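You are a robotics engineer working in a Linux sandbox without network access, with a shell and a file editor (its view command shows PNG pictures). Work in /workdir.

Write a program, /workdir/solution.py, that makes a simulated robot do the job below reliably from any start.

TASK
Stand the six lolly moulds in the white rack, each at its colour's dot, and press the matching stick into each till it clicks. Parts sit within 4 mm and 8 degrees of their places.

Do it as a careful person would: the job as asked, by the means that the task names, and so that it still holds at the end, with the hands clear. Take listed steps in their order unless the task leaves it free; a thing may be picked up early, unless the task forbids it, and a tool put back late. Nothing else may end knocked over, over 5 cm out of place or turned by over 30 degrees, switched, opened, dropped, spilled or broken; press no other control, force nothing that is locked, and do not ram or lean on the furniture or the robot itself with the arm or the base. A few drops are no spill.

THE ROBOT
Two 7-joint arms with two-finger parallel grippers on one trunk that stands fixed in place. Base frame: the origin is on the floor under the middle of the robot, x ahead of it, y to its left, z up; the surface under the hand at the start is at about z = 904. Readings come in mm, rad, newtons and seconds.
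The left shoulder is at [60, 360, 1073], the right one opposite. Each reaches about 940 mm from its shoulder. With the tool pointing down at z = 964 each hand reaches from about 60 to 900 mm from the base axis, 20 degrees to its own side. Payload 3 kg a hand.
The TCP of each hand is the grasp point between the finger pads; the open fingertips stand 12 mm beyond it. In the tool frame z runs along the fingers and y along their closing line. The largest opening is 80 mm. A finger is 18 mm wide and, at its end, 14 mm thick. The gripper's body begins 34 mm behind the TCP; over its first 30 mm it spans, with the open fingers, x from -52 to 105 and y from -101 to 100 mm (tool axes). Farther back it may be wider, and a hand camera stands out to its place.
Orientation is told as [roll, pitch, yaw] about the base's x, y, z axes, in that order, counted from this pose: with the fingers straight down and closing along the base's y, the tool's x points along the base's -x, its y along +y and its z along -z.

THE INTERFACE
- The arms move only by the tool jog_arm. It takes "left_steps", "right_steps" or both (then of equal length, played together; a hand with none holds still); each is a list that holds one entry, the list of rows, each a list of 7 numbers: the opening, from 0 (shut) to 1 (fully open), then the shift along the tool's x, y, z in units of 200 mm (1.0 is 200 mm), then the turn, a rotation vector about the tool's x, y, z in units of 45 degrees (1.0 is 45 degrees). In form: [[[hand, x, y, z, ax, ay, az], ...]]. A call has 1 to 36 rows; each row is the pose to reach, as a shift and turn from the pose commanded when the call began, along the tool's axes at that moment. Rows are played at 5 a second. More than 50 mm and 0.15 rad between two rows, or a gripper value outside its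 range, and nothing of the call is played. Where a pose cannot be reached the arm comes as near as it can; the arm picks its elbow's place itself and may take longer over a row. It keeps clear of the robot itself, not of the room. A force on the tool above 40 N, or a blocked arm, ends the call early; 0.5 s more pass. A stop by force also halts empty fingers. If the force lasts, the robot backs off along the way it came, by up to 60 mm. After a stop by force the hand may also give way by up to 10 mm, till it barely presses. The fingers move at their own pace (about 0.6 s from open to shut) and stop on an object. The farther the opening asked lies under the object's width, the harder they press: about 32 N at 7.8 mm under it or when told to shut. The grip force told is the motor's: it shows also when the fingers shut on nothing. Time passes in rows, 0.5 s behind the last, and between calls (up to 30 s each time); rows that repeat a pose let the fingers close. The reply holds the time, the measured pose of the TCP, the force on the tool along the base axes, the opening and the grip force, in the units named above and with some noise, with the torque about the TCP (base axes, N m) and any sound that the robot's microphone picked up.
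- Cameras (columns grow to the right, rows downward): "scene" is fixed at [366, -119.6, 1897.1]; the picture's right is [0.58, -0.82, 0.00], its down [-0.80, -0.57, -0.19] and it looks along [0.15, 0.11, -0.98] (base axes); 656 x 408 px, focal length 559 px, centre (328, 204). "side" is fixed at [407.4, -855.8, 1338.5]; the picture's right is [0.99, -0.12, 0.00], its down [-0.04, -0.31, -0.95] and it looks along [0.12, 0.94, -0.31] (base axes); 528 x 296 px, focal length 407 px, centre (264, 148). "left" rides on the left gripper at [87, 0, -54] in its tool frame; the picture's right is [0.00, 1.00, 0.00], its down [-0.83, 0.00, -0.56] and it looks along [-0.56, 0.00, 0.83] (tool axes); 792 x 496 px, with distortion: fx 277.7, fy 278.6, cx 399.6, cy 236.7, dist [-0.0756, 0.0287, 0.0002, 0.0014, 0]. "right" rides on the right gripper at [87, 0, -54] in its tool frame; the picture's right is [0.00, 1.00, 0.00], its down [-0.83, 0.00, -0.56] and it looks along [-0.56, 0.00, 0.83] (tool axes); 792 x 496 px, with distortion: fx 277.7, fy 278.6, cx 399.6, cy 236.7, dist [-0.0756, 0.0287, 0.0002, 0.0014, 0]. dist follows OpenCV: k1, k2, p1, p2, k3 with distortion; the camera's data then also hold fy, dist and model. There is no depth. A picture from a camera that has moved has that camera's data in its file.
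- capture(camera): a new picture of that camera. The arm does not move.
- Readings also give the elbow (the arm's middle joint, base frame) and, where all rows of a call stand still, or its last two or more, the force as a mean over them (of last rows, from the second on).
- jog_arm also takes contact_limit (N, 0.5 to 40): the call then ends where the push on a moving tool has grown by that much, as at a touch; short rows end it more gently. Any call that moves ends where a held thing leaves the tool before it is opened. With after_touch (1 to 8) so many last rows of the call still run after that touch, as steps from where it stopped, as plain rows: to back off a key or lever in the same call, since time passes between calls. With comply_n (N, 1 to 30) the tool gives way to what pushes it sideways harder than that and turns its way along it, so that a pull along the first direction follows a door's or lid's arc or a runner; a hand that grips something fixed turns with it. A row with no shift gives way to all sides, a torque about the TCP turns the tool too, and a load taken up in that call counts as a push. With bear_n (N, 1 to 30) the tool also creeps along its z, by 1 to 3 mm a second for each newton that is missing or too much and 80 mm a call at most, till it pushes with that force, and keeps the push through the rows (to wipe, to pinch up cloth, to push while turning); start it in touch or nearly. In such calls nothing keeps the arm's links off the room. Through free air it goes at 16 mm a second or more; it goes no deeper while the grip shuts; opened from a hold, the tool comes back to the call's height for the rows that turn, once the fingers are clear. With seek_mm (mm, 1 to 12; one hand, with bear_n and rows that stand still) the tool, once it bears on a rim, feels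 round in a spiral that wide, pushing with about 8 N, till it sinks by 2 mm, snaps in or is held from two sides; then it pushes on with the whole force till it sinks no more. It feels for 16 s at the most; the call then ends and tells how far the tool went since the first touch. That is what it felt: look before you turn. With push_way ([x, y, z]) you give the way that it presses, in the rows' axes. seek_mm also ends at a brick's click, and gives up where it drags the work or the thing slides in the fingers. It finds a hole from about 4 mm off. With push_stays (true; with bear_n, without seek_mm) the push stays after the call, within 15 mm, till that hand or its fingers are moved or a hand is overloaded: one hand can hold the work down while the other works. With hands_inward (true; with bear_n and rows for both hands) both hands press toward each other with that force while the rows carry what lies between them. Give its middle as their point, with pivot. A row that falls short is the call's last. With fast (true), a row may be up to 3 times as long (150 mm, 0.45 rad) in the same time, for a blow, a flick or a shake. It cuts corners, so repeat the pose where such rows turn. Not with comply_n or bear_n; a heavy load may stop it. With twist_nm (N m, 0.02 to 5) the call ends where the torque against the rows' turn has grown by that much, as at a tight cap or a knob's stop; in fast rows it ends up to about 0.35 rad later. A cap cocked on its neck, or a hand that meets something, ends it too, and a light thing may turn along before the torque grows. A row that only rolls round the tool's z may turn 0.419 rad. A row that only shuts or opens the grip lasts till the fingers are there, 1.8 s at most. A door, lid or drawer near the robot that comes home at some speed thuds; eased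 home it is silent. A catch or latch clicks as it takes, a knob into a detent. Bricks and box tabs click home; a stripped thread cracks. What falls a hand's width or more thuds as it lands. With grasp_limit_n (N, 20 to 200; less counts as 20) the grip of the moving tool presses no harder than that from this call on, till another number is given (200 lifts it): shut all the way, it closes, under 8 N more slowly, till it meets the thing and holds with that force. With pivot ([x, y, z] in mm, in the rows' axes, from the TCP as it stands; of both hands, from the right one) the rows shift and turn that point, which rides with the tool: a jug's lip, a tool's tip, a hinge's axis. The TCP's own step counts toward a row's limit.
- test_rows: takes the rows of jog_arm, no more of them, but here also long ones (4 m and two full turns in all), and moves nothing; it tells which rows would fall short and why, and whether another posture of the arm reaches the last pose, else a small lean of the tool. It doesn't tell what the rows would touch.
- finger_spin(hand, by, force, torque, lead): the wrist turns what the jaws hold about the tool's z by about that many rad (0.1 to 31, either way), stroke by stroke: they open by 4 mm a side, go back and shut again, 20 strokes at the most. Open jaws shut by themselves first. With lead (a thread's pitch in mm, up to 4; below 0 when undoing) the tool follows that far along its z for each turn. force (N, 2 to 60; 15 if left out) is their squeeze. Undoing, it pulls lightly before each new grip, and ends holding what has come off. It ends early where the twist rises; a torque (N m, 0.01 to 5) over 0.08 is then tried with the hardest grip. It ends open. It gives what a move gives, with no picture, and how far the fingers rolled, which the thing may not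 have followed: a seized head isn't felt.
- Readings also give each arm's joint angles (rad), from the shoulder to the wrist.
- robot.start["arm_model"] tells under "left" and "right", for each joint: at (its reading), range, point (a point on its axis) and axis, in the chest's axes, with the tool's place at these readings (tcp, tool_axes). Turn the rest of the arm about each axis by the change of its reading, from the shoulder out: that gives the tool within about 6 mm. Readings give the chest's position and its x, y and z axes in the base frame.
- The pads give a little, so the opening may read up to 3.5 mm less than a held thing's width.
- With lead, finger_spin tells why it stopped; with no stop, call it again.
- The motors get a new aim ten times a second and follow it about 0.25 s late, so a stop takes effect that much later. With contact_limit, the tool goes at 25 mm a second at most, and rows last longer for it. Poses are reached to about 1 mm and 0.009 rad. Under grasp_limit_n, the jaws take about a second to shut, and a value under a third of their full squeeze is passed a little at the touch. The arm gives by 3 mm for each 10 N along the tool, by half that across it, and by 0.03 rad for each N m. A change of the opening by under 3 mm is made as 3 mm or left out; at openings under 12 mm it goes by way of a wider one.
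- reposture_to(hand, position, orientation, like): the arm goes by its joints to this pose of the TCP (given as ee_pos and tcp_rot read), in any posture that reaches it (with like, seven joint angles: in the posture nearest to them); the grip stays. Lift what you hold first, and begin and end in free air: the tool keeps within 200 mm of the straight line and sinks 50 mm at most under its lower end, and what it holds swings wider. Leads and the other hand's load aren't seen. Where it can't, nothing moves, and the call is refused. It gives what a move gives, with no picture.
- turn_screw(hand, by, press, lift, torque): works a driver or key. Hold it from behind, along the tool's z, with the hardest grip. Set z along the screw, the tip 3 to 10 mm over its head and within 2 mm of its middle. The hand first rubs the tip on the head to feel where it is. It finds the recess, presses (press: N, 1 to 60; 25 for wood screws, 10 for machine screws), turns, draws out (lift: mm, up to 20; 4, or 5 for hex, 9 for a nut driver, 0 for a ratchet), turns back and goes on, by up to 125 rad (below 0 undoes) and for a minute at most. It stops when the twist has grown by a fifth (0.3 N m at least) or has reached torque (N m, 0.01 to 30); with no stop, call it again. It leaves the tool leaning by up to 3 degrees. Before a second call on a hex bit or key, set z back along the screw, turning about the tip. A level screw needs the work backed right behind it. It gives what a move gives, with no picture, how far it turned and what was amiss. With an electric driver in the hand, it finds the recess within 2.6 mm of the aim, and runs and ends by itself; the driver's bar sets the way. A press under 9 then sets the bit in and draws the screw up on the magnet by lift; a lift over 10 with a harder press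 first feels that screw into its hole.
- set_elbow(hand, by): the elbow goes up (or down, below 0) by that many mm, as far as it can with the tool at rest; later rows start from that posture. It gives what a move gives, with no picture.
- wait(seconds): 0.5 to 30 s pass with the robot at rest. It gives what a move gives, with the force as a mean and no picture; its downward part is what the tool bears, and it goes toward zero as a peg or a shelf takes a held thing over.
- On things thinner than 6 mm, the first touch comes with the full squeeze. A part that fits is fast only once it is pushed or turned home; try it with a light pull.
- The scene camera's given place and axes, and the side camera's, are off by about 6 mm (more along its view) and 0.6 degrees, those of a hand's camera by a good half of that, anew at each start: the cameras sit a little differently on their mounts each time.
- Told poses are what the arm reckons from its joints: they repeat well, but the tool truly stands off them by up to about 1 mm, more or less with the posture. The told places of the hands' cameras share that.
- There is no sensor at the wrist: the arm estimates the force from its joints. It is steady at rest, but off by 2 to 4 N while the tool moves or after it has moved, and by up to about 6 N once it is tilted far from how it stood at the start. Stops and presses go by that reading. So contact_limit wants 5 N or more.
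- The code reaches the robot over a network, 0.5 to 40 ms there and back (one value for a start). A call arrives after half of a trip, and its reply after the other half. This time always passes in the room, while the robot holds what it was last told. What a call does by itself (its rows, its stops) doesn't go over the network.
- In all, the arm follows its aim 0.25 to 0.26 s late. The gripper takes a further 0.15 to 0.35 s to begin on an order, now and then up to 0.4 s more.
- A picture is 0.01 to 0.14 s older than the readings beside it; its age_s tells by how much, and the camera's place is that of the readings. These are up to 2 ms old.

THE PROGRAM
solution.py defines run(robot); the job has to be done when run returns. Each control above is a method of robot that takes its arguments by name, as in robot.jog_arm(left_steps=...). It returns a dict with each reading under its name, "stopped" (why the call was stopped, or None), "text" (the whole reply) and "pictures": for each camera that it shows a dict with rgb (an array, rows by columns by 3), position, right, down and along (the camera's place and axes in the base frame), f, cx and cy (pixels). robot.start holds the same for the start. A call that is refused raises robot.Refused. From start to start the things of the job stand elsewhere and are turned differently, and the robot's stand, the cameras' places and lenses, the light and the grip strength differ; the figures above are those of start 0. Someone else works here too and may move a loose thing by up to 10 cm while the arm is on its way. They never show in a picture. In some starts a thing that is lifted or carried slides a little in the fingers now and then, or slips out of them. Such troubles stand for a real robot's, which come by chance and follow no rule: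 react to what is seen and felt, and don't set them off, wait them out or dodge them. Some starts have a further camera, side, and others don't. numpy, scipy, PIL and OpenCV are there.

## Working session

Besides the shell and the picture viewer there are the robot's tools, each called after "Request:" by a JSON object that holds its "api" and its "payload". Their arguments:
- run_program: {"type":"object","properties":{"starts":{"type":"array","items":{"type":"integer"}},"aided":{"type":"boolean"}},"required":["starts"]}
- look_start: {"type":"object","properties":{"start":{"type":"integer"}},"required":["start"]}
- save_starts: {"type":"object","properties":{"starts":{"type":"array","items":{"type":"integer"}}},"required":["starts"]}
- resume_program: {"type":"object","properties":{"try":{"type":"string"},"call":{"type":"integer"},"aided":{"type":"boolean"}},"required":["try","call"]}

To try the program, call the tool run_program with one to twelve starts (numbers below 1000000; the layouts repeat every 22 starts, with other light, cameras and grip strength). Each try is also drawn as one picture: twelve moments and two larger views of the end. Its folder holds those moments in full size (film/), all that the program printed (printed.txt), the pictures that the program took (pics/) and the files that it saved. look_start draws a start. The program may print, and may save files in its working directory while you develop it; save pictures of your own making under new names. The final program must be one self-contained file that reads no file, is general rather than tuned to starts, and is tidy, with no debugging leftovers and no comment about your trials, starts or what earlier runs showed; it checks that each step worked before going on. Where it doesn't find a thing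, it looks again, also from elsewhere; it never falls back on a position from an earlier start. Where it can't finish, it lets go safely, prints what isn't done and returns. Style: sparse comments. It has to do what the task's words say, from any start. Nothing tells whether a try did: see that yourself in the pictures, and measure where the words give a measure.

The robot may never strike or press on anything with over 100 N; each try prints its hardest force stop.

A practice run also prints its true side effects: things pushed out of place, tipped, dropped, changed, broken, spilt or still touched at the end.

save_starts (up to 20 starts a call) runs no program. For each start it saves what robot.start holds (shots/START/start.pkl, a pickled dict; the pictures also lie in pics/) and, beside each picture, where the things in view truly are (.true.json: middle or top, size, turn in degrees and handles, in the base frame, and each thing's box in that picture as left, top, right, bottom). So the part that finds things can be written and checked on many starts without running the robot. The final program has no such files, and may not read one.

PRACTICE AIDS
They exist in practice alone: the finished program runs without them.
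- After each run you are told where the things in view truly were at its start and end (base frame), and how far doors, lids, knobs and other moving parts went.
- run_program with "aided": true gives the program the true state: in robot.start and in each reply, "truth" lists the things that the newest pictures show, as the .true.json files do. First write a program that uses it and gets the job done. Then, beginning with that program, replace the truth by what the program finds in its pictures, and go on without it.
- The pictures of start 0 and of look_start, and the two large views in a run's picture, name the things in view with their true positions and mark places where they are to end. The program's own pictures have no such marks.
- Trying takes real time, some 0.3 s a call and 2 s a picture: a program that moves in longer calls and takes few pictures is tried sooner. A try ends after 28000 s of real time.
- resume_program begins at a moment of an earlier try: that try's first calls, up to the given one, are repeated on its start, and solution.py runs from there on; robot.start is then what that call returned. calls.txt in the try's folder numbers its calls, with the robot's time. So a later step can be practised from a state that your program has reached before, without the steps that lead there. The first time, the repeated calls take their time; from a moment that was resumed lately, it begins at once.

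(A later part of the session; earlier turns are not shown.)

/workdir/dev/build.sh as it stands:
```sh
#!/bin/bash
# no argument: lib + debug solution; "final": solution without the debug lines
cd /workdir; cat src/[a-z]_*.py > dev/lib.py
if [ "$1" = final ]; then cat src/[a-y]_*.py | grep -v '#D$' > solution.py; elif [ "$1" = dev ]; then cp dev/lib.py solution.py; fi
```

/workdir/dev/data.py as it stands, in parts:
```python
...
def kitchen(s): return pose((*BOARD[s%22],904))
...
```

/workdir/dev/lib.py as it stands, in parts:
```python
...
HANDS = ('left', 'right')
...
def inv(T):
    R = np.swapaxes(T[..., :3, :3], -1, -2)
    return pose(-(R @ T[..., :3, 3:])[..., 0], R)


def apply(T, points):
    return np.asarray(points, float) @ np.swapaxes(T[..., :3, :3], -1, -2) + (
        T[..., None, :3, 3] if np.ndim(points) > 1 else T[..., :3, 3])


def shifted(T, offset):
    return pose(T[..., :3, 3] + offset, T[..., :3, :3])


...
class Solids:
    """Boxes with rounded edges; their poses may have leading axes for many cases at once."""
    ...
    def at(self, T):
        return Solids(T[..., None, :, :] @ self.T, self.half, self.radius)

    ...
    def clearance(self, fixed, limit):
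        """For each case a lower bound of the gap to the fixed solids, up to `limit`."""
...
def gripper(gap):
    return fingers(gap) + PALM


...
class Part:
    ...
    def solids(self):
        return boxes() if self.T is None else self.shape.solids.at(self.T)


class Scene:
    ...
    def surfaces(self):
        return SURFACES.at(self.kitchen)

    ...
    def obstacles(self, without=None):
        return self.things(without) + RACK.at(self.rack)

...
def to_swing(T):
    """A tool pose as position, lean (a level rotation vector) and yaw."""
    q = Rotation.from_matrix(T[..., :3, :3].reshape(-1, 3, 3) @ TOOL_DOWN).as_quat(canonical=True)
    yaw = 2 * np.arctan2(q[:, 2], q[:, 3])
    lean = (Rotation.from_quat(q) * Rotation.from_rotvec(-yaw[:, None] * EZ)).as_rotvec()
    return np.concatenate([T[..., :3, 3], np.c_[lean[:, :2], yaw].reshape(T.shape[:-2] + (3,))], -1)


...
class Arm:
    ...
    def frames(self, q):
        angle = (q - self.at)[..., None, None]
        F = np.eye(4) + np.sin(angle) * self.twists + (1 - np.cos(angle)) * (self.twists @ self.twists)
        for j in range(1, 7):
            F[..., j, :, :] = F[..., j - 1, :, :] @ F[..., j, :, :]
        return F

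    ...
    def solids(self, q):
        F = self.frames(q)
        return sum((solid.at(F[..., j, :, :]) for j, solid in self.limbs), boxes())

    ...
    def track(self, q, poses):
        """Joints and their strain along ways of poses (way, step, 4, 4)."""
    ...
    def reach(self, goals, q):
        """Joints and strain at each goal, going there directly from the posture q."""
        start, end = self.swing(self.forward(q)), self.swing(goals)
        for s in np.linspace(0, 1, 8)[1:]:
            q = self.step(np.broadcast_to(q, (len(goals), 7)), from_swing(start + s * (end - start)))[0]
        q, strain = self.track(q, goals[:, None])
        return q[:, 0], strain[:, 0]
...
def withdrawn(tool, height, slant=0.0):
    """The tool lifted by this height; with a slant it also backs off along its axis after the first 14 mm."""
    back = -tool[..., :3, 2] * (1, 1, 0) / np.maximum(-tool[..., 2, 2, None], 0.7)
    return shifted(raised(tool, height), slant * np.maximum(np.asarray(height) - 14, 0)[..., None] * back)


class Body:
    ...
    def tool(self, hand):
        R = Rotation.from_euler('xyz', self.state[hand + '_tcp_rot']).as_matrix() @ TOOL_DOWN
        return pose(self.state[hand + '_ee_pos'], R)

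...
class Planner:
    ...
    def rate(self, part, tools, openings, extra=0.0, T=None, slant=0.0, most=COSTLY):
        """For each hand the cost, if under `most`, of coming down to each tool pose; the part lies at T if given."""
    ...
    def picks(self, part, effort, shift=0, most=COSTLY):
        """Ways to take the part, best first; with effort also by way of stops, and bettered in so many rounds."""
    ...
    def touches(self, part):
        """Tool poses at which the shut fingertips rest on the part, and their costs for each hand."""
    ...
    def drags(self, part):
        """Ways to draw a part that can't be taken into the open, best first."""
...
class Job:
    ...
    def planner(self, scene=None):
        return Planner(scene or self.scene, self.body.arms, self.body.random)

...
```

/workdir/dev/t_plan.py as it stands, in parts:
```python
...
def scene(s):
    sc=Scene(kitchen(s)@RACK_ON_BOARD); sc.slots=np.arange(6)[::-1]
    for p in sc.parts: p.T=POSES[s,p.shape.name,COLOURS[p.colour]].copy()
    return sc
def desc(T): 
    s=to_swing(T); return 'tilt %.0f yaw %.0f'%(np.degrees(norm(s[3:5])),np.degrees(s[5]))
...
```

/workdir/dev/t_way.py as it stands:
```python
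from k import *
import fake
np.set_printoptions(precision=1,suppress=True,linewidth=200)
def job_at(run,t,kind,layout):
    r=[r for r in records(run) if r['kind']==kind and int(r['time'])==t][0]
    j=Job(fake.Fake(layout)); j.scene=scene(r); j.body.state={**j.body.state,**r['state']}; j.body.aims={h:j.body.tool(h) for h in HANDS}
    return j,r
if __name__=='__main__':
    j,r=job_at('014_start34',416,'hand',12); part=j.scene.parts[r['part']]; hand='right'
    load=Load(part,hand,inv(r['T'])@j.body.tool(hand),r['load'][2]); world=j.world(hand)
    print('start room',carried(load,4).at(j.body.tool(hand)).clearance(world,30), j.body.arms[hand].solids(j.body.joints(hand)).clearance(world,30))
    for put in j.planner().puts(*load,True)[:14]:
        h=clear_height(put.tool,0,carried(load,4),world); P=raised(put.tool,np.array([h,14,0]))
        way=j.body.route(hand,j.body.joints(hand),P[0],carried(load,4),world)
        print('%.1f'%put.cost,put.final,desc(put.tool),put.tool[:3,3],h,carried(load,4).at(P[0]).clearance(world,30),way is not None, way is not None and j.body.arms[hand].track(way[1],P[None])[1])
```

View /workdir/runs/022_start27/film.png

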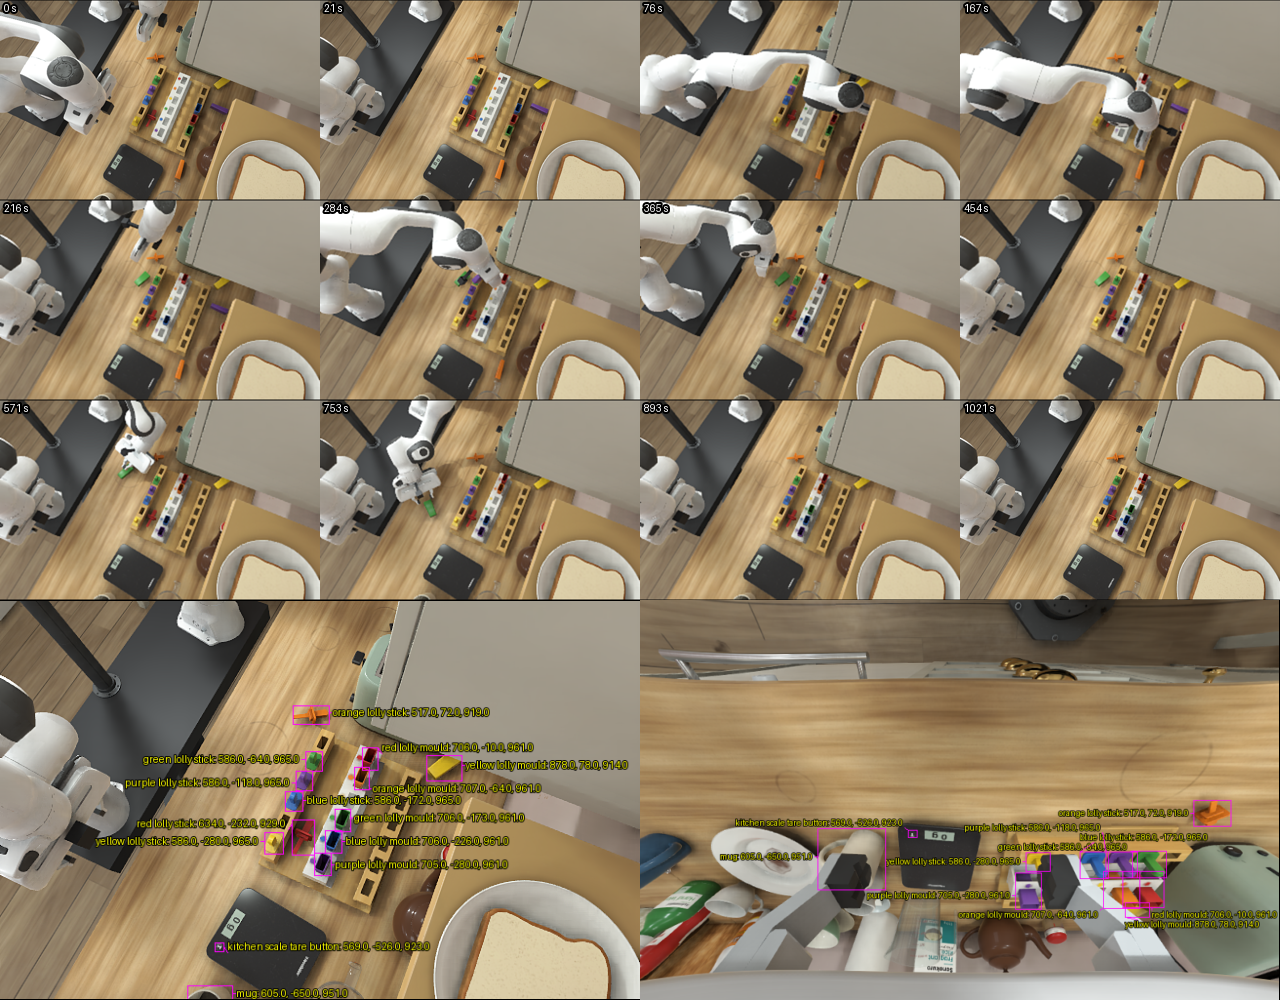

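```bash
cd /workdir && cat runs/022_start27/printed.txt; tail -60 runs/022_start27/log.txt | cut -c1-200 | head -40; cat src/c_wparts.py
```

```text
180 TROUBLE the right hand did not arrive: stopped in row 18 (right hand): the held thing left the tool; the commanded pose is now the measured one
471 TROUBLE the left hand did not arrive: stopped in row 5 (left hand): the held thing left the tool; the commanded pose is now the measured one
557 TROUBLE the left hand did not arrive: stopped in row 9 (left hand): the held thing left the tool; the commanded pose is now the measured one
657 TROUBLE the left hand did not arrive: stopped in row 18 (left hand): the held thing left the tool; the commanded pose is now the measured one
805 TROUBLE there is no free way to the yellow mould
857 TROUBLE there is no free way to the yellow mould
922 TROUBLE there is no free way to the yellow mould
986 TROUBLE there is no free way to the yellow mould
Not done: yellow mould, red stick, orange stick, yellow stick, green stick, blue stick, purple stick.
sim 1020 real 2204 cpu 491
        true err [-0.2  0.   0.1] tilt 0/1
      . 802.5 r n15 [ 706. -173.  980.] e[-0.2 -0.  11.5] F[1.7 0.8 0.5] g22.0 stopped in row 15 (right hand): the force on the tool changed by as much as was asked; the 
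802   lowered -0.5 0 0 [1.7, 0.8, 0.5]
      . 803.7 r n1 [ 706. -173.  992.] e[0. 0. 0.] F[1.5 0.5 0. ] g35.2  
      . 805.0 r n4 [ 706. -173. 1033.] e[-0.3  0.4  0.1] F[ 1.4 -2.4 -2.4] g35.2  
805 TROUBLE there is no free way to the yellow mould
      . 827.8 r n14 [ 330. -430. 1194.] e[0.5 0.1 0.6] F[ 1.6 -0.6  0.4] g80.1  
      . drift 2.61 room 3 sway 269
      . 832.4 l n16 [ 727.   22. 1117.] e[ 0.   1.3 -0.2] F[-1.8 -0.9  0.2] g79.6  
      . drift 1.01 room 15 sway 39
      . 836.0 l n15 [ 704.  -15. 1110.] e[ 0.  -1.3 -0.3] F[-1.4 -1.6  1.1] g79.6  
      . drift 0.55 room 25 sway 14
      . 838.6 l n1 [ 704.  -16. 1110.] e[-0.3 -0.6  0.3] F[-2.1 -0.3  0.8] g79.6  0.02
      . 840.7 l n8 [ 650.  -45. 1120.] e[ 0.1 -0.2  0.3] F[-0.5 -2.3  0. ] g79.6  
      . 843.3 l n10 [ 523.    2. 1155.] e[ 0.5  0.4 -0.3] F[-1.8  0.3  1.6] g79.6  
      . 846.6 l n13 [ 330.  430. 1194.] e[ 0.4 -0.3 -1.9] F[-0.5 -1.3  0.1] g79.6  
      . 848.8 r n8 [ 523. -294. 1155.] e[0.1 0.2 0.3] F[ 1.5 -3.3  0.5] g80.1  
      . 851.4 r n10 [ 651. -246. 1120.] e[-0.1  0.2 -1.2] F[ 0.5 -1.1  1.5] g80.1  
      . 853.6 r n8 [ 783. -231. 1110.] e[-0.7 -0.2 -0.3] F[ 1.7 -2.  -0.3] g80.1  
      . 857.2 r n15 [ 741. -306. 1117.] e[-0.5  0.9  0.4] F[ 0.7 -0.3 -0.4] g80.1  
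857 survey [ 705.9 -145.4  914.7] []
857 pressing? red stick 14.0 14.4
857 TROUBLE there is no free way to the yellow mould
      . drift 0.74 room 70 sway 16
      . 889.3 r n1 [ 740. -305. 1117.] e[0.  0.  0.1] F[ 0.2 -1.2 -0.1] g80.1  0.01
      . 892.6 r n13 [ 330. -430. 1194.] e[0.  0.4 0. ] F[ 2.8 -1.9 -1. ] g80.1  
      . 896.6 l n17 [ 725.   19. 1117.] e[-1.1 -1.1  1.1] F[-1.8 -1.   0. ] g79.6  
      . 900.5 l n16 [ 699.  -22. 1110.] e[ 1.2 -0.   0.3] F[-1.7 -1.8 -0.5] g79.6  
      . drift 0.46 room 26 sway 8
      . 902.0 l n1 [ 699.  -21. 1110.] e[0.4 0.7 0.4] F[-1.  -2.3  0.1] g79.6  0.0
      . 904.7 l n10 [ 686.  -37. 1120.] e[ 0.1 -0.   1. ] F[-1.1 -0.5  0.8] g79.6  
      . 907.4 l n10 [ 498.  -28. 1155.] e[0.4 0.1 0.1] F[-1.3 -1.   1.5] g79.6  
      . 910.6 l n13 [ 330.  430. 1194.] e[ 0.  -0.2 -2.6] F[ 0.3 -1.2  0.1] g79.6  
      . 912.8 r n8 [ 499. -263. 1155.] e[-0.2  0.2  0. ] F[-0.6 -1.5  0.4] g80.1  
      . 915.5 r n10 [ 699. -246. 1120.] e[ 0.   0.5 -0.2] F[ 1.  -1.7 -1.6] g80.1  
      . 918.1 r n10 [ 776. -223. 1110.] e[-0.9  1.  -0. ] F[ 0.9  0.7 -0.2] g80.1  
      . 922.0 r n16 [ 779. -282. 1117.] e[-0.4 -0.3 -0.6] F[ 0.5 -0.9 -1.7] g80.1  
922 survey [ 706.  -145.4  914.7] []
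922 pressing? red stick 13.9 14.3
922 TROUBLE there is no free way to the yellow mould
# ---------------------------------------------------------------- the parts

VOXEL = 4.0
FREE, LEVEL = (30, 30, 30, 0.5, 0.5, 0.5), (5, 5, 0.3, 0.005, 0.005, 0.2)


def colour_clouds(views, solids, points):
    """For each colour, the points that have it in nearly all pictures which show them."""
    labels = np.full((len(views), len(points)), -1, np.int8)
    for view, row in zip(views, labels):
        tints = np.stack([cv2.dilate(tint, np.ones((2, 2))) for tint in view.tints])
        pixels = view.project(points)
        seen = view.inside(pixels)
        column, line = np.round(pixels[seen]).astype(int).T
        row[seen] = np.where(tints.max(0) > 0.5, tints.argmax(0), 6)[line, column]
    hits = np.stack([(labels == colour).sum(0) for colour in range(6)])
    some = np.flatnonzero(hits.max(0) >= 2)
    some = some[solids.distance(points[some]) > 1]
    labels, points = labels[:, some], points[some]
    for view, row in zip(views, labels):
        row[~view.shows(points, solids)] = -1
    clouds = []
    for colour in range(6):
        hit = (labels == colour).sum(0)
        miss = (labels == 6).sum(0) + 0.3 * ((labels >= 0) & (labels < 6) & (labels != colour)).sum(0)
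        evidence = hit / (hit + 2 * miss + 0.7)
        clouds.append((points[(evidence > 0.5) & (hit >= 2)], evidence[(evidence > 0.5) & (hit >= 2)]))
    return clouds


def heaps(points, evidence):
    """The connected heaps among grid points, strongest first."""
    if not len(points):
        return []
    cells = np.round((points - points.min(0)) / VOXEL).astype(int)
    filled = np.zeros(cells.max(0) + 1, bool)
    filled[tuple(cells.T)] = True
    label = ndimage.label(filled, np.ones((3, 3, 3)))[0][tuple(cells.T)]
    mass = np.bincount(label, evidence - 0.45)
    return [(points[label == k], evidence[label == k]) for k in np.argsort(-mass)[:4] if mass[k] > 10]


def guesses(shape, points, evidence):
    """Unlike poses in which the shape fills the heap and leaves little of it around."""
    weights = (evidence - 0.45) ** 2
    middle = np.average(points, 0, weights)
    corner = np.round((middle - points[0]) / VOXEL) * VOXEL + points[0] - 30 * VOXEL
    cells = np.round((points - corner) / VOXEL).astype(int)
    within = ((cells >= 0) & (cells <= 60)).all(1)
    volume = np.zeros((61, 61, 61), np.float32)
    volume[tuple(cells[within].T)] = evidence[within] ** 2
    strides, shifts = np.array([61 * 61, 61, 1]), grid(*[np.arange(-3, 4)] * 3).reshape(-1, 3)
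    shifts = shifts[norm(shifts) < 3.5]
    long = np.linalg.eigh(np.cov(points.T, aweights=weights))[1][:, 2]
    ways = unit(np.random.default_rng(0).normal(size=(260, 3)))
    ways = np.vstack([ways[np.abs(ways @ long) > 0.8], long, -long])
    leaning = (frame(ways, (0.6, 0.8, 0.01))[:, None] @ about(EZ, np.arange(0, 180, 22.5))).reshape(-1, 3, 3)
    for R in (leaning, shape.lying(slice(None), 10)):
        score = 0
        for probes, sign in ((shape.core, 1), (shape.shell, -1)):
            cells = np.round((probes - shape.core.mean(0)) @ R.transpose(0, 2, 1) / VOXEL).astype(int) + 30
            score = score + sign * volume.ravel()[(cells @ strides)[..., None] + shifts @ strides].mean(1)
        poses = pose(corner + (30 + shifts[score.argmax(1)]) * VOXEL - R @ shape.core.mean(0), R)
        score = score.max(1)
        for _ in range(3):
            best = poses[score.argmax()]
            score[(R[:, :, 2] @ best[:3, 2] > 0.85) & (np.abs(R[:, :, 0] @ best[:3, 0]) > 0.8)] = -9
            yield best


def near_rim(view, T):
    """The edge behind which a close camera looks into the dark of a mould."""
    ends = apply(T, [(0, 0, 40), (0, 0, -40)])
    toward = view.pose[:3, 3] - ends[0]
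    if norm(toward) > 170 or unit(toward) @ T[:3, 2] < 0.15:
        return np.zeros((0, 3)), np.zeros((0, 2))
    points, normals = outline(view, [MOUTH], T, 2)
    near = normals @ unit(np.diff(view.project(ends), axis=0)[0]) > 0.6
    return points[near], normals[near]


def best_of(fits):
    return max(fits, key=lambda fit: fit.agreement, default=Fit(None, 0.0, 0))


class Part:
    def __init__(self, shape, colour):
        self.shape, self.colour, self.name = shape, colour, '%s %s' % (COLOURS[colour], shape.name)
        self.T, self.clicked, self.doubted, self.tries = None, False, False, 0
        self.detours = []   # holds that have led to a stop instead of the goal

    def solids(self):
        return boxes() if self.T is None else self.shape.solids.at(self.T)


class Scene:
    """What is known of the counter and the things on it."""

    def __init__(self, rack):
        self.rack, self.kitchen, self.slots = rack, rack @ inv(RACK_ON_BOARD), None
        self.snags = []     # tool poses at which something went wrong
        self.parts = [Part(shape, colour) for shape in (MOULD, STICK) for colour in range(6)]

    def partner(self, part):
        return self.parts[self.parts.index(part) - 6]

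    def surfaces(self):
        return SURFACES.at(self.kitchen)

    def things(self, without=None):
        return sum((part.solids() for part in self.parts if part is not without), (NEIGHBOURS + HOLDERS).at(self.kitchen))

    def obstacles(self, without=None):
        return self.things(without) + RACK.at(self.rack)

    def goal(self, part):
        return self.rack @ pose((0, SLOT_Y[self.slots[part.colour]], part.shape.height), about(EZ, 90))

    def in_place(self, part, slack=1.0):
        if part.T is None:
            return False
        distance, angle = apart(self.goal(part), np.stack([part.T, part.T @ HALF_TURN]))
        return distance[0] < 4 * slack and angle.min() < np.radians(8) * slack

    def done(self, part):
        return self.in_place(part) and (part.shape is MOULD or part.clicked)

    def study_rack(self, views):
        """Measure the cameras on the rack, and read its dots."""
        self.rack = calibrate(views, self.rack, self.things())
        self.kitchen = self.rack @ inv(RACK_ON_BOARD)
        balance_white(views, self.rack, self.things())
        self.slots = read_dots(views, self.rack, self.things())

    def follow_rack(self, views, start=None, reaches=(5, 3, 1.5, 1)):
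        """Update the rack's pose, and that of the parts in it; false if it is not where it should show."""
        start, solids = self.rack if start is None else start, self.things()
        fit = refine(lambda T, reach: [edges for view in views for edges in rack_edges(view, T, solids, reach)],
                     start, (reaches[0], reaches[0], 0.01, 1e-4, 1e-4, reaches[0] / 200), start, reaches)
        if fit.agreement > 0.4 and fit.seen > 40:
            for part in filter(self.in_place, self.parts):
                part.T = fit.T @ inv(self.rack) @ part.T
            self.rack = fit.T
        return fit.agreement > 0.25 or fit.seen < 80

    def fit(self, part, T, views, spread=FREE, axes=None, reaches=(6, 4, 2, 2)):
        solids, alike = self.obstacles(part), self.partner(part).solids()

        def edges_at(now, reach):
            found = []
            for view in views:
                eye, lines = view.pose[:3, 3], [(*outline(view, part.shape.pieces, now, 4), view.tints[part.colour], 16)]
                if part.shape is MOULD:
                    lines.append((*near_rim(view, now), view.darkness, 0))
                for points, normals, belongs, run in lines:
                    shown = view.shows(points, solids) & ~alike.hide(eye, 2 * points - eye)
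                    if shown.sum() >= 6:
                        found.append(Edges(view, points[shown], normals[shown], belongs, reach, run))
            return found

        return refine(edges_at, T, spread, pose(T[:3, 3]) if axes is None else axes, reaches)

    def missing(self, part, views):
        """Whether the pictures show the part's place without its colour."""
        points, solids, tints = apply(part.T, part.shape.core), self.obstacles(part).grown(5), []
        for view in views:
            pixels = view.project(points)
            tints.extend(sample(view.tints[part.colour], pixels)[view.shows(points, solids) & view.inside(pixels, 30)])
        return len(tints) > 40 and np.mean(tints) < 0.04

    def measure(self, part, view):
        """The part's pose from one close picture; it still rests as it did, but may have shifted or turned."""
        spread = (3, 3, 0.5, 0.012, 0.012, 0.08)
        best = self.fit(part, part.T, [view], spread, reaches=(4, 3, 2, 1.5))
        starts = (shifted(pose(part.T[:3, 3], about(EZ, angle) @ part.T[:3, :3]), (x, y, 0))
                  for x, y, angle in itertools.product((-9, 0, 9), (-9, 0, 9), (-18, 0, 18)))
        moved = best_of(self.fit(part, T, [view], spread) for T in starts if best.agreement < 0.62)
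        return moved if moved.agreement > best.agreement + 0.14 else best

    def in_hand(self, part, T, view, play):
        """The pose of the held part. A slide or a turn needs clear evidence, above all if the part is seen end-on."""
        def fit(start, shift, angle):
            return self.fit(part, start, [view], (shift, 0.4, shift, 0.01 + play / 2, angle, 0.01 + play), view.tool,
                            (2 * shift + 1, shift + 1, 2, 1.5))

        down = unit(view.tool[:3, :3] @ (-view.tool[2, :3] * (1, 0, 1)) + 1e-6)
        best = fit(T, 1 + 10 * play, 0.01 + play)
        end_on = abs(unit(view.pose[:3, 3] - T[:3, 3]) @ T[:3, 2]) > 0.9
        for angles, drops, margin, doubt in (([0], (5, 11, 17, 23, 30), 0.1, 0.7),
                                             ((-45, -30, -16, -7, 7, 16, 30, 45), (0, 9, 19), 0.17 - play, 0.5 + 2.5 * play)):
            if best.agreement < (0.28 if end_on else doubt):
                turned = view.tool @ pose(R=about(EY, angles)) @ inv(view.tool) @ T
                found = best_of(fit(shifted(start, drop * down), 3, 0.01 if len(angles) == 1 else 0.08)
                                for start in turned for drop in drops)
                best = found if found.agreement > best.agreement + margin else best
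        return best

    def settled(self, part, fit, views):
        """The fit, bettered by letting the part rest as it would on a level surface, if the pictures agree."""
        ups = part.shape.ups(fit.T)
        up = ups[ups[:, 2].argmax()]
        if up[2] < np.cos(np.radians(12)):
            return fit
        T = pose(fit.T[:3, 3], turn(np.cross(up, EZ)) @ fit.T[:3, :3])
        gap = self.surfaces().distance(apply(T, part.shape.corners)).min()
        lands = gap < (3.5 if T[2, 2] > 0.9 else 10)
        resting = self.fit(part, raised(T, -gap * lands), views, LEVEL[:2] + (0.3 if lands else 3,) + LEVEL[3:])
        return resting if resting.agreement > fit.agreement - (0.12 if gap < -1.5 else 0.04) else fit

    def plausible(self, part, fit):
        if fit.agreement < 0.4 or fit.seen < 30:
            return False
        corners, partner = apply(fit.T, part.shape.corners), self.partner(part)
        sunk = -NEIGHBOURS.at(self.kitchen).distance(apply(fit.T, part.shape.core)).min()
        borne = (self.surfaces() + self.obstacles(part)).distance(corners).min() < 8
        return borne and sunk < 10 and (partner.T is None or norm(partner.T[:3, 3] - fit.T[:3, 3]) > 18)

    def search(self, part, heap, views):
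        best = best_of(self.fit(part, T, views, reaches=(9, 7, 4, 2)) for T in guesses(part.shape, *heap))
        if best.agreement < 0.25:
            return best
        turns = np.array([np.eye(3), about(EX, 180), about(EZ, 45), about(EZ, 90), about(EZ, 135)])
        return self.settled(part, best_of(self.fit(part, T, views) for T in best.T @ pose(R=turns)), views)

    def locate(self, views):
        """Confirm the parts whose poses are known, and search for the others."""
        self.confirm(views, 0.45)
        if all(part.T is not None for part in self.parts):
            return
        points = grid(np.arange(-380, 300, VOXEL), np.arange(-440, 440, VOXEL), np.arange(3, 145, VOXEL))
        clouds = colour_clouds(views, self.obstacles(), points.reshape(-1, 3) + self.kitchen[:3, 3])
        for least in (0.55, 0.4):
            for part in self.parts:
                if part.T is None:
                    points, evidence = clouds[part.colour]
                    free = (self.obstacles() + self.partner(part).solids().grown(4)).distance(points) > 1
                    fits = (self.search(part, heap, views) for heap in heaps(points[free], evidence[free]))
                    best = best_of(fit for fit in fits if self.plausible(part, fit))
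                    part.T = best.T if best.agreement > least else None
        self.confirm(views, 0.35)

    def confirm(self, views, least):
        for part in self.parts[::-1]:
            part.clicked = part.clicked and not self.missing(part, views)
            if part.clicked or (part.shape is MOULD and self.in_place(self.partner(part), 3)):
                part.T = self.goal(part)
            elif part.T is not None:
                fit = self.settled(part, self.fit(part, part.T, views, (8, 8, 8, 0.2, 0.2, 0.2)), views)
                part.T = fit.T if fit.agreement > least else None
                if part.shape is MOULD and self.in_place(part, 1.5):
                    part.T = self.goal(part)
```

```bash
cd /workdir && bash dev/build.sh && cat dev/k.py dev/fake.py dev/t_plan.py | head -120; cat > dev/t_d5.py <<'E'
from t_way import *
import time
j,r=job_at('022_start27',857,'survey',5); part=j.scene.parts[2]
print(part.name, part.T.round(2), j.scene.kitchen.round(2), apply(inv(j.scene.kitchen),part.T[:3,3]))
P=j.planner()
t0=time.time(); tools,costs=P.touches(part); print(time.time()-t0, costs.min(1))
for h in range(2):
    i=costs[h].argmin(); print(HANDS[h],costs[h,i],desc(tools[i]),apply(inv(part.T),tools[i][:3,3]))
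t0=time.time(); D=P.drags(part); print(time.time()-t0,len(D))
for d in D[:6]: print('%.1f'%d.cost,d.hand,desc(d.tool),apply(inv(part.T),d.tool[:3,3]),d.shift)
t0=time.time()
for p in P.picks(part,40,most=400)[:5]: print('%.1f'%p.cost,p.hand,desc(p.tool),p.hold[:3,3],p.width,p.change)
print(time.time()-t0)
E
cd dev && OMP_NUM_THREADS=1 python3 t_d5.py
```

```text
"""Replay of kept records."""
import sys; sys.path.insert(0,'/workdir/dev')
from lib import *
import glob
from geo import tile
def records(run):
    f=open(glob.glob(f'/workdir/runs/{run}*/kept.pkl')[0] if '_' not in run else f'/workdir/runs/{run}/kept.pkl','rb'); out=[]
    while True:
        try: out.append(pickle.load(f))
        except EOFError: return out
def views(r):
    out=[]
    for d in r['views']:
        m=Mount(); m.offset,m.white=d['offset'],d['white']
        v=View.__new__(View); v.name,v.mount,v.gap,v.told,v.focal,v.centre,v.dist=d['name'],m,d['gap'],d['told'],d['focal'],d['centre'],d['dist']
        v.rgb=np.ascontiguousarray(cv2.imdecode(d['jpg'],1)[...,::-1]); v.size=np.array(v.rgb.shape[1::-1]); v.tool=v.told@inv(CAMERA_MOUNT); v.robot=Solids(*d['robot']); out.append(v)
    return out
def scene(r):
    sc=Scene(r['rack']); sc.kitchen,sc.slots=r['kitchen'],r['slots']
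    for p,T in zip(sc.parts,r['parts']): p.T=T
    return sc
def crop(v,sc,part,Ts,size=420,mm=75):
    P=Ts[0][:3,3]; c=v.project(P); rr=mm*v.focal[0]/norm(v.local(P)); k=size/2/rr
    M=np.array([[k,0,-(c[0]-rr)*k],[0,k,-(c[1]-rr)*k]])
    im=cv2.warpAffine(np.ascontiguousarray(v.rgb[...,::-1]),M,(size,size),flags=cv2.INTER_CUBIC)
    for T,col in zip(Ts,((255,255,255),(0,255,0),(255,0,255))):
        p,_=outline(v,part.shape.pieces,T,3); sh=v.shows(p,sc.obstacles(part))
        for q,s in zip(v.project(p),sh): cv2.circle(im,tuple(np.round(M[:,:2]@q+M[:,2]).astype(int)),1 if s else 0,col,-1)
    return im
if __name__=='__main__':
    R=records(sys.argv[1]); ims=[]
    for t in sys.argv[2:]:
        for r in R:
            if int(r['time'])==int(t) and r['part'] is not None:
                sc=scene(r); v=views(r)[0]; im=crop(v,sc,sc.parts[r['part']],[r['T']]); cv2.putText(im,t+' '+r['kind'],(5,15),0,.5,(0,255,255),1); ims.append(im)
    cv2.imwrite('/workdir/v/a.png',tile(ims,min(3,len(ims))))
"""Kinematic stand-in for the robot (no physics)."""
import sys,pickle,numpy as np
sys.path.insert(0,'/workdir/dev')
import lib as L
from scipy.spatial.transform import Rotation
class Fake:
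    class Refused(Exception): pass
    def __init__(s,n):
        s.start=pickle.load(open(f'/workdir/shots/{n}/start.pkl','rb')); s.state=dict(s.start)
        chest=L.pose(s.start['chest position'],np.transpose(s.start['chest axes']))
        s.arms={h:L.Arm(s.start['arm_model'][h],chest) for h in L.HANDS}
        s.q={h:np.array(s.start[h+'_joint angles']) for h in L.HANDS}; s.t=0; s.calls=0
    def jog_arm(s,left_steps=None,right_steps=None,**kw):
        for h,rows in (('left',left_steps),('right',right_steps)):
            if rows is None: continue
            rows=np.array(rows[0]); assert 1<=len(rows)<=36
            a=s.arms[h]; T0=a.forward(s.q[h])
            P=T0@L.pose(rows[:,1:4]*200,L.turn(rows[:,4:]*np.pi/4))
            PP=np.concatenate([T0[None],P]); d,w=L.apart(PP[:-1],PP[1:]); assert d.max()<50 and w.max()<.15,(d,w)
            fine=np.concatenate([L.blend(A,B,[.5,1]) for A,B in zip(PP[:-1],PP[1:])])
            q,c=a.track(s.q[h],fine); s.q[h]=q[-1]; T=a.forward(q[-1])
            s.state[h+'_ee_pos']=T[:3,3].tolist(); s.state[h+'_tcp_rot']=Rotation.from_matrix(T[:3,:3]@L.TOOL_DOWN).as_euler('xyz').tolist()
            s.state[h+'_joint angles']=q[-1].tolist(); s.state[h+'_finger_gap']=rows[-1,0]*80
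            s.t+=len(rows)*.2+.5; s.calls+=1
        s.state['time']=s.t; s.state['stopped']=None
        return dict(s.state)
    def capture(s,camera): return {'pictures':{camera:s.start['pictures'][camera]}}
import sys; sys.path.insert(0,'/workdir/dev')
from data import *
np.set_printoptions(linewidth=200,suppress=True,precision=1)
POSES=pickle.load(open('/workdir/dev/poses.pkl','rb'))
def scene(s):
    sc=Scene(kitchen(s)@RACK_ON_BOARD); sc.slots=np.arange(6)[::-1]
    for p in sc.parts: p.T=POSES[s,p.shape.name,COLOURS[p.colour]].copy()
    return sc
def desc(T): 
    s=to_swing(T); return 'tilt %.0f yaw %.0f'%(np.degrees(norm(s[3:5])),np.degrees(s[5]))
if __name__=='__main__':
  for s in map(int,sys.argv[1:]):
    b=Body(fake.Fake(s)); sc0=scene(s)
    for i,p0 in enumerate(sc0.parts):
        if p0.T[2,2]>.99: continue
        out=[]
        for mode in ('empty','full'):
            sc=scene(s); p=sc.parts[i]
            for q in sc.parts:
                if q is p: continue
                easy=q.T[2,2]>.99
                if mode=='empty' and easy and q.shape is p.shape: q.T=None
                if mode=='full' and (easy and q.shape is p.shape or q.shape is MOULD): q.T=sc.goal(q)
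            P=Planner(sc,b.arms,b.random); o=P.picks(p,20)
            if not o: out.append('STUCK'); continue
            k=o[0]; ex=k.cost-P.onward(p).held.min()
            sk=np.degrees(rotvec((inv(p.T@k.hold)@k.tool)[:3,:3]))[[2,0]].round()
            cl=gripper(k.opening).at(k.tool).clearance(sc.obstacles(p),12)
            out.append('%.0f %s %s %s w%.0f %s cl %.0f'%(ex,k.hand[0],desc(k.tool),k.hold[:3,3].round().astype(int),k.width,sk.astype(int) if sk.any() else '',cl) if ex>8 else '%.0f'%ex)
        if any(len(x)>2 for x in out): print(s,p.name,' | '.join(out),flush=True)
yellow mould [[  0.9   0.    0.5 877.3]
 [ -0.5   0.    0.9  78.1]
 [ -0.   -1.    0.  914.6]
 [  0.    0.    0.    1. ]] [[   1.    -0.     0.   699.6]
 [   0.     1.    -0.  -145.4]
 [  -0.     0.     1.   904.7]
 [   0.     0.     0.     1. ]] [178.2 223.2   9.9]
4.703072786331177 [ inf 19.5]
left inf tilt 37 yaw 85 [  1.8 -29.7 -26.4]
right 19.521766640664936 tilt 37 yaw 85 [  1.8 -29.7 -26.4]
9.42928409576416 0
9.566428422927856
```

```bash
cd /workdir/dev && cat > t_d6.py <<'E'
from t_way import *
import time
j,r=job_at('022_start27',857,'survey',5); part=j.scene.parts[2]; sc=j.scene
def explain(tool,opening,hand,slant,part):
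    arm=j.body.arms[hand]
    out=dict(surf=gripper(opening).at(tool).clearance(sc.surfaces(),20), room=gripper(opening).at(withdrawn(tool,np.array([0,14,32,55,80]),slant)).clearance(sc.obstacles(part),30))
    way=withdrawn(tool,np.array([70,14,0]),slant)[None]
    q,s=arm.track(arm.reach(way[:,0],arm.rest)[0],way)
    out['q']=q[0,-1].round(2).tolist(); out['strain']=s[0]; out['free']=arm.solids(q[0]).clearance(sc.surfaces()+sc.obstacles(part)+arm.keep_off,50)
    return out
if __name__=='__main__':
  P=j.planner()
  for k in range(4):
    tools,costs=P.touches(part)
    i=costs[1].argmin(); print(costs[1,i],desc(tools[i]),to_swing(tools[i]).round(2),apply(inv(part.T),tools[i][:3,3]),explain(tools[i],0,'right',1,part))
    for s in ((0,-25,0),(0,-50,0),(0,-90,0),(-25,0,0),(-50,0,0)):
        print('   ',s,P.rate(part,shifted(tools[i],np.array(s,float))[None],0,most=1000)[1],P.rate(part,shifted(tools[i],np.array(s,float))[None],0,slant=1.,most=1000)[1])
  print(j.body.arms['right'].low,j.body.arms['right'].high)
E
OMP_NUM_THREADS=1 python3 t_d6.py
```

```text
19.521766640664936 tilt 37 yaw 85 [865.4  53.3 943.4   0.4  -0.5   1.5] [  1.8 -29.7 -26.4] {'surf': array(6.), 'room': array([1.3, 8.2, 3.2, 3.2, 3.2]), 'q': [0.43, 1.19, 0.07, 0.73, 0.13, 0.6, -1.13], 'strain': array([0. , 0.9, 0.9]), 'free': array([50. , 10. , -3.9])}
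    (0, -25, 0) [87.3] [87.1]
    (0, -50, 0) [86.7] [86.5]
    (0, -90, 0) [85.8] [85.8]
    (-25, 0, 0) [111.5] [111.4]
    (-50, 0, 0) [90.1] [90.1]
13.827636472287331 tilt 38 yaw 89 [866.   56.9 943.7   0.4  -0.5   1.6] [  0.5 -29.9 -23.1] {'surf': array(3.3), 'room': array([2.2, 3.7, 2.5, 2.5, 2.5]), 'q': [0.44, 1.2, 0.06, 0.73, 0.16, 0.58, -1.21], 'strain': array([0. , 0.9, 1. ]), 'free': array([50. ,  7.3, -6.6])}
    (0, -25, 0) [84.1] [83.9]
    (0, -50, 0) [83.4] [83.2]
    (0, -90, 0) [82.3] [82.3]
    (-25, 0, 0) [143.8] [143.6]
    (-50, 0, 0) [122.8] [122.8]
12.33742303291794 tilt 38 yaw 86 [866.9  54.7 943.5   0.4  -0.5   1.5] [  2.4 -29.7 -24.5] {'surf': array(5.3), 'room': array([2.1, 5.2, 3.8, 3.8, 3.8]), 'q': [0.44, 1.2, 0.05, 0.73, 0.21, 0.58, -1.19], 'strain': array([0. , 0.9, 1. ]), 'free': array([50. ,  7. , -6.9])}
    (0, -25, 0) [71.2] [71.]
    (0, -50, 0) [70.4] [70.3]
    (0, -90, 0) [69.4] [69.3]
    (-25, 0, 0) [133.5] [133.3]
    (-50, 0, 0) [118.2] [118.1]
13.94697340229073 tilt 36 yaw 87 [864.8  52.1 943.3   0.4  -0.5   1.5] [  1.8 -29.6 -27.8] {'surf': array(6.4), 'room': array([2.2, 5.4, 4. , 4. , 4. ]), 'q': [0.43, 1.19, 0.07, 0.73, 0.13, 0.62, -1.15], 'strain': array([0. , 0.9, 1. ]), 'free': array([50. , 12.3, -1.7])}
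    (0, -25, 0) [85.9] [85.7]
    (0, -50, 0) [85.3] [85.1]
    (0, -90, 0) [84.6] [84.5]
    (-25, 0, 0) [108.] [107.9]
    (-50, 0, 0) [107.3] [107.3]
[-2.9 -1.7 -2.9  0.1 -2.9 -0.6 -3.6] [2.9 1.7 2.9 3.  2.9 3.1 2.1]
```

```bash
cd /workdir/dev && cat > t_d7.py <<'E'
from t_d6 import *
P=j.planner()
tools,costs=P.touches(part); i=costs[1].argmin(); tool=tools[i]
arm=j.body.arms['right']; way=withdrawn(tool,np.array([70,14,0]),1.)[None]
q,s=arm.track(arm.reach(way[:,0],arm.rest)[0],way); S=arm.solids(q[0,-1]); W=sc.surfaces()+sc.obstacles(part)+arm.keep_off
one=lambda S,k: Solids(S.T[k:k+1],S.half[k:k+1],S.radius[k:k+1])
for a in range(len(S.half)):
    print(a,S.T[a,:3,3],S.half[a],S.radius[a])
    for b in range(len(W.half)):
        c=one(S,a).clearance(one(W,b),40)
        if c<30: print('     ',c,W.T[b,:3,3],W.half[b],W.radius[b])
G=gripper(0).at(tool)
for a in range(len(G.half)):
    for b in range(len(W.half)):
        c=one(G,a).clearance(one(W,b),40)
        if c<12: print('G',a,c,W.T[b,:3,3],W.half[b],W.radius[b])
F=arm.frames(q[0,-1]); print([apply(F[k],arm.points[k]) for k in range(7)])
E
OMP_NUM_THREADS=1 python3 t_d7.py
```

```text
0 [ 205.9 -289.2 1093.8] [  0.    0.  163.3] 68.0
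1 [ 523.  -126.2 1087.8] [  0.    0.  196.4] 62.0
      20.667889783860474 [705.9 -10.4 961.7] [16.5  8.5 15. ] 2.0
      -2.0032748181686557 [705.9 -10.5 988.2] [17.5  9.5 11.5] 2.0
      19.100573823918324 [705.9 -64.4 961.7] [16.5  8.5 15. ] 2.0
      -3.8994261760816755 [705.9 -64.5 988.2] [17.5  9.5 11.5] 2.0
      3.728662105720545 [585.8 -64.4 990.9] [ 6.   3.  18.5] 3.0
      28.596291041288907 [ 586.1 -172.3  991. ] [ 6.   3.  18.5] 3.0
      4.77711453634312 [ 585.6 -118.3  991. ] [ 6.   3.  18.5] 3.0
2 [ 611.8  -43.2 1096.4] [41.  0. 85.] 48.0
      16.86733500280745 [741.4 179.7 977.8] [82.5 32.  81. ] 52.0
      11.912397523928384 [705.9 -10.5 988.2] [17.5  9.5 11.5] 2.0
      10.100264477760518 [705.9 -64.5 988.2] [17.5  9.5 11.5] 2.0
3 [ 733.6  -32.9 1084.8] [ 0.  0. 44.] 52.0
      7.913669944782278 [705.9 -10.5 988.2] [17.5  9.5 11.5] 2.0
      29.23818657063444 [705.9 -64.4 961.7] [16.5  8.5 15. ] 2.0
      6.219602613664804 [705.9 -64.5 988.2] [17.5  9.5 11.5] 2.0
4 [ 759.5  -29.5 1125. ] [ 0.  0. 19.] 48.0
G 6 6.01843925318326 [ 699.6 -145.4  909.7] [140. 185.   5.] 0.0
G 6 8.913040862741951 [ 812.6 -145.2  924.7] [ 18. 168.  10.] 0.0
G 6 11.090380737625463 [705.9 -10.4 961.7] [16.5  8.5 15. ] 2.0
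G 6 10.06766482410497 [705.9 -10.5 988.2] [17.5  9.5 11.5] 2.0
G 6 3.950338034841053 [ 699.9 -145.4  940.7] [ 28. 168.  26.] 0.0
G 7 8.693238045105872 [741.4 179.7 977.8] [82.5 32.  81. ] 52.0
G 8 1.3398337971378336 [ 812.6 -145.2  924.7] [ 18. 168.  10.] 0.0
G 11 6.286295277819825 [705.9 -10.5 988.2] [17.5  9.5 11.5] 2.0
G 12 5.596652270959499 [705.9 -10.5 988.2] [17.5  9.5 11.5] 2.0
G 12 11.465340341571483 [ 699.9 -145.4  940.7] [ 28. 168.  26.] 0.0
[array([  60.1, -359.9, 1073.1]), array([  60.1, -359.9, 1073.1]), array([ 326.2, -236.5, 1190.8]), array([ 351.7, -218.5, 1114.4]), array([ 698.8,  -43.2, 1059.8]), array([ 698.8,  -43.2, 1059.8]), array([ 818.5,   16.7, 1023.7])]
```

```bash
cd /workdir/dev && cat > t_d8.py <<'E'
from t_d6 import *
import t_d6
j,r=job_at('022_start27',32,'survey',5); sc=t_d6.sc=j.scene; part=sc.parts[2]
for p in sc.parts: print(p.name,apply(inv(sc.kitchen),p.T[:3,3]),p.T[:3,2])
for k in range(2):
    P=j.planner(); t0=time.time(); D=P.drags(part); print(time.time()-t0,len(D))
    for d in D[:6]: print('%.1f'%d.cost,d.hand,desc(d.tool),apply(inv(part.T),d.tool[:3,3]),d.shift)
for s in ((0,0,0),(0,-25,0),(0,-50,0),(0,-90,0),(-25,0,0),(-50,0,0),(20,-20,0),(-90,0,0)):
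    t0=time.time(); pk=P.picks(part,40,np.array(s,float),most=400)
    print(s,['%.1f %s %s %s w%.0f'%(p.cost,p.hand,desc(p.tool),p.hold[:3,3],p.width) for p in pk[:2]],time.time()-t0)
E
OMP_NUM_THREADS=1 python3 t_d8.py
```

```text
red mould [113.  -27.1  49.8] [-0.  0.  1.]
orange mould [ 140.9 -241.9   17.8] [ 0.1 -1.   0. ]
yellow mould [177.9 222.7  10. ] [0.5 0.9 0. ]
green mould [113.1 -81.1  49.7] [-0. -0.  1.]
blue mould [113.1  26.9  49.7] [-0.  0.  1.]
purple mould [207.8  85.1  17.8] [ 1. -0.  0.]
red stick [-67.7 -87.2  25.5] [ 0.   1.  -0.2]
orange stick [-183.2  217.6   15.6] [ 0.8  0.6 -0.2]
yellow stick [-116.1 -135.    60.7] [-0.  0.  1.]
green stick [-116.2   81.3   60.8] [0. 0. 1.]
blue stick [-116.2  -26.8   60.8] [-0. -0.  1.]
purple stick [-116.2   27.3   60.8] [ 0. -0.  1.]
14.034078121185303 3
106.2 right tilt 47 yaw -103 [ 10.3 -27.5 -33. ] [  0.1 -25.   -0. ]
143.9 right tilt 37 yaw 90 [ -0.9 -29.7 -23.6] [ -6.4 -24.2  -0. ]
146.7 right tilt 46 yaw -107 [ 14.  -27.6 -31.8] [  6.5 -24.1  -0. ]
15.002868413925171 3
148.3 right tilt 46 yaw -103 [ 10.5 -27.6 -32.9] [  0.1 -25.   -0. ]
184.4 right tilt 46 yaw -103 [ 16.1 -28.3 -32.9] [ -6.4 -24.2  -0. ]
401.9 right tilt 46 yaw -104 [ 13.2 -27.9 -33. ] [  6.5 -24.1  -0. ]
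(0, 0, 0) ['214.8 right tilt 37 yaw 88 [  0.  -14.2 -30.8] w39', '218.4 right tilt 36 yaw 88 [  0.  -14.2 -30.4] w39'] 6.900454044342041
(0, -25, 0) ['29.1 right tilt 28 yaw -142 [  0.  -12.6 -39. ] w39', '29.2 right tilt 29 yaw -143 [  0.  -12.8 -38.9] w39'] 10.766595363616943
(0, -50, 0) ['20.1 right tilt 31 yaw -142 [  0.  -15.6 -14.5] w39', '20.2 right tilt 31 yaw -142 [  0.  -15.8 -14.9] w39'] 10.734795570373535
(0, -90, 0) ['23.7 right tilt 21 yaw -162 [  0.  -12.4 -28.9] w39', '23.9 right tilt 20 yaw -163 [  0.  -12.2 -29.3] w39'] 9.153690576553345
(-25, 0, 0) ['31.4 right tilt 23 yaw 70 [  0.  -15.3 -36.4] w39', '31.5 right tilt 23 yaw 70 [  0.  -15.3 -36.5] w39'] 10.10273265838623
(-50, 0, 0) ['13.3 right tilt 23 yaw 72 [  0.  -13.8 -31.2] w39', '13.3 right tilt 23 yaw 72 [  0.  -14.1 -31.4] w39'] 8.31885838508606
(20, -20, 0) [] 5.577151775360107
(-90, 0, 0) ['14.7 right tilt 22 yaw 76 [  0.  -14.5 -24.7] w39', '14.8 right tilt 22 yaw 76 [  0.  -14.7 -24.8] w39'] 13.305717468261719
```

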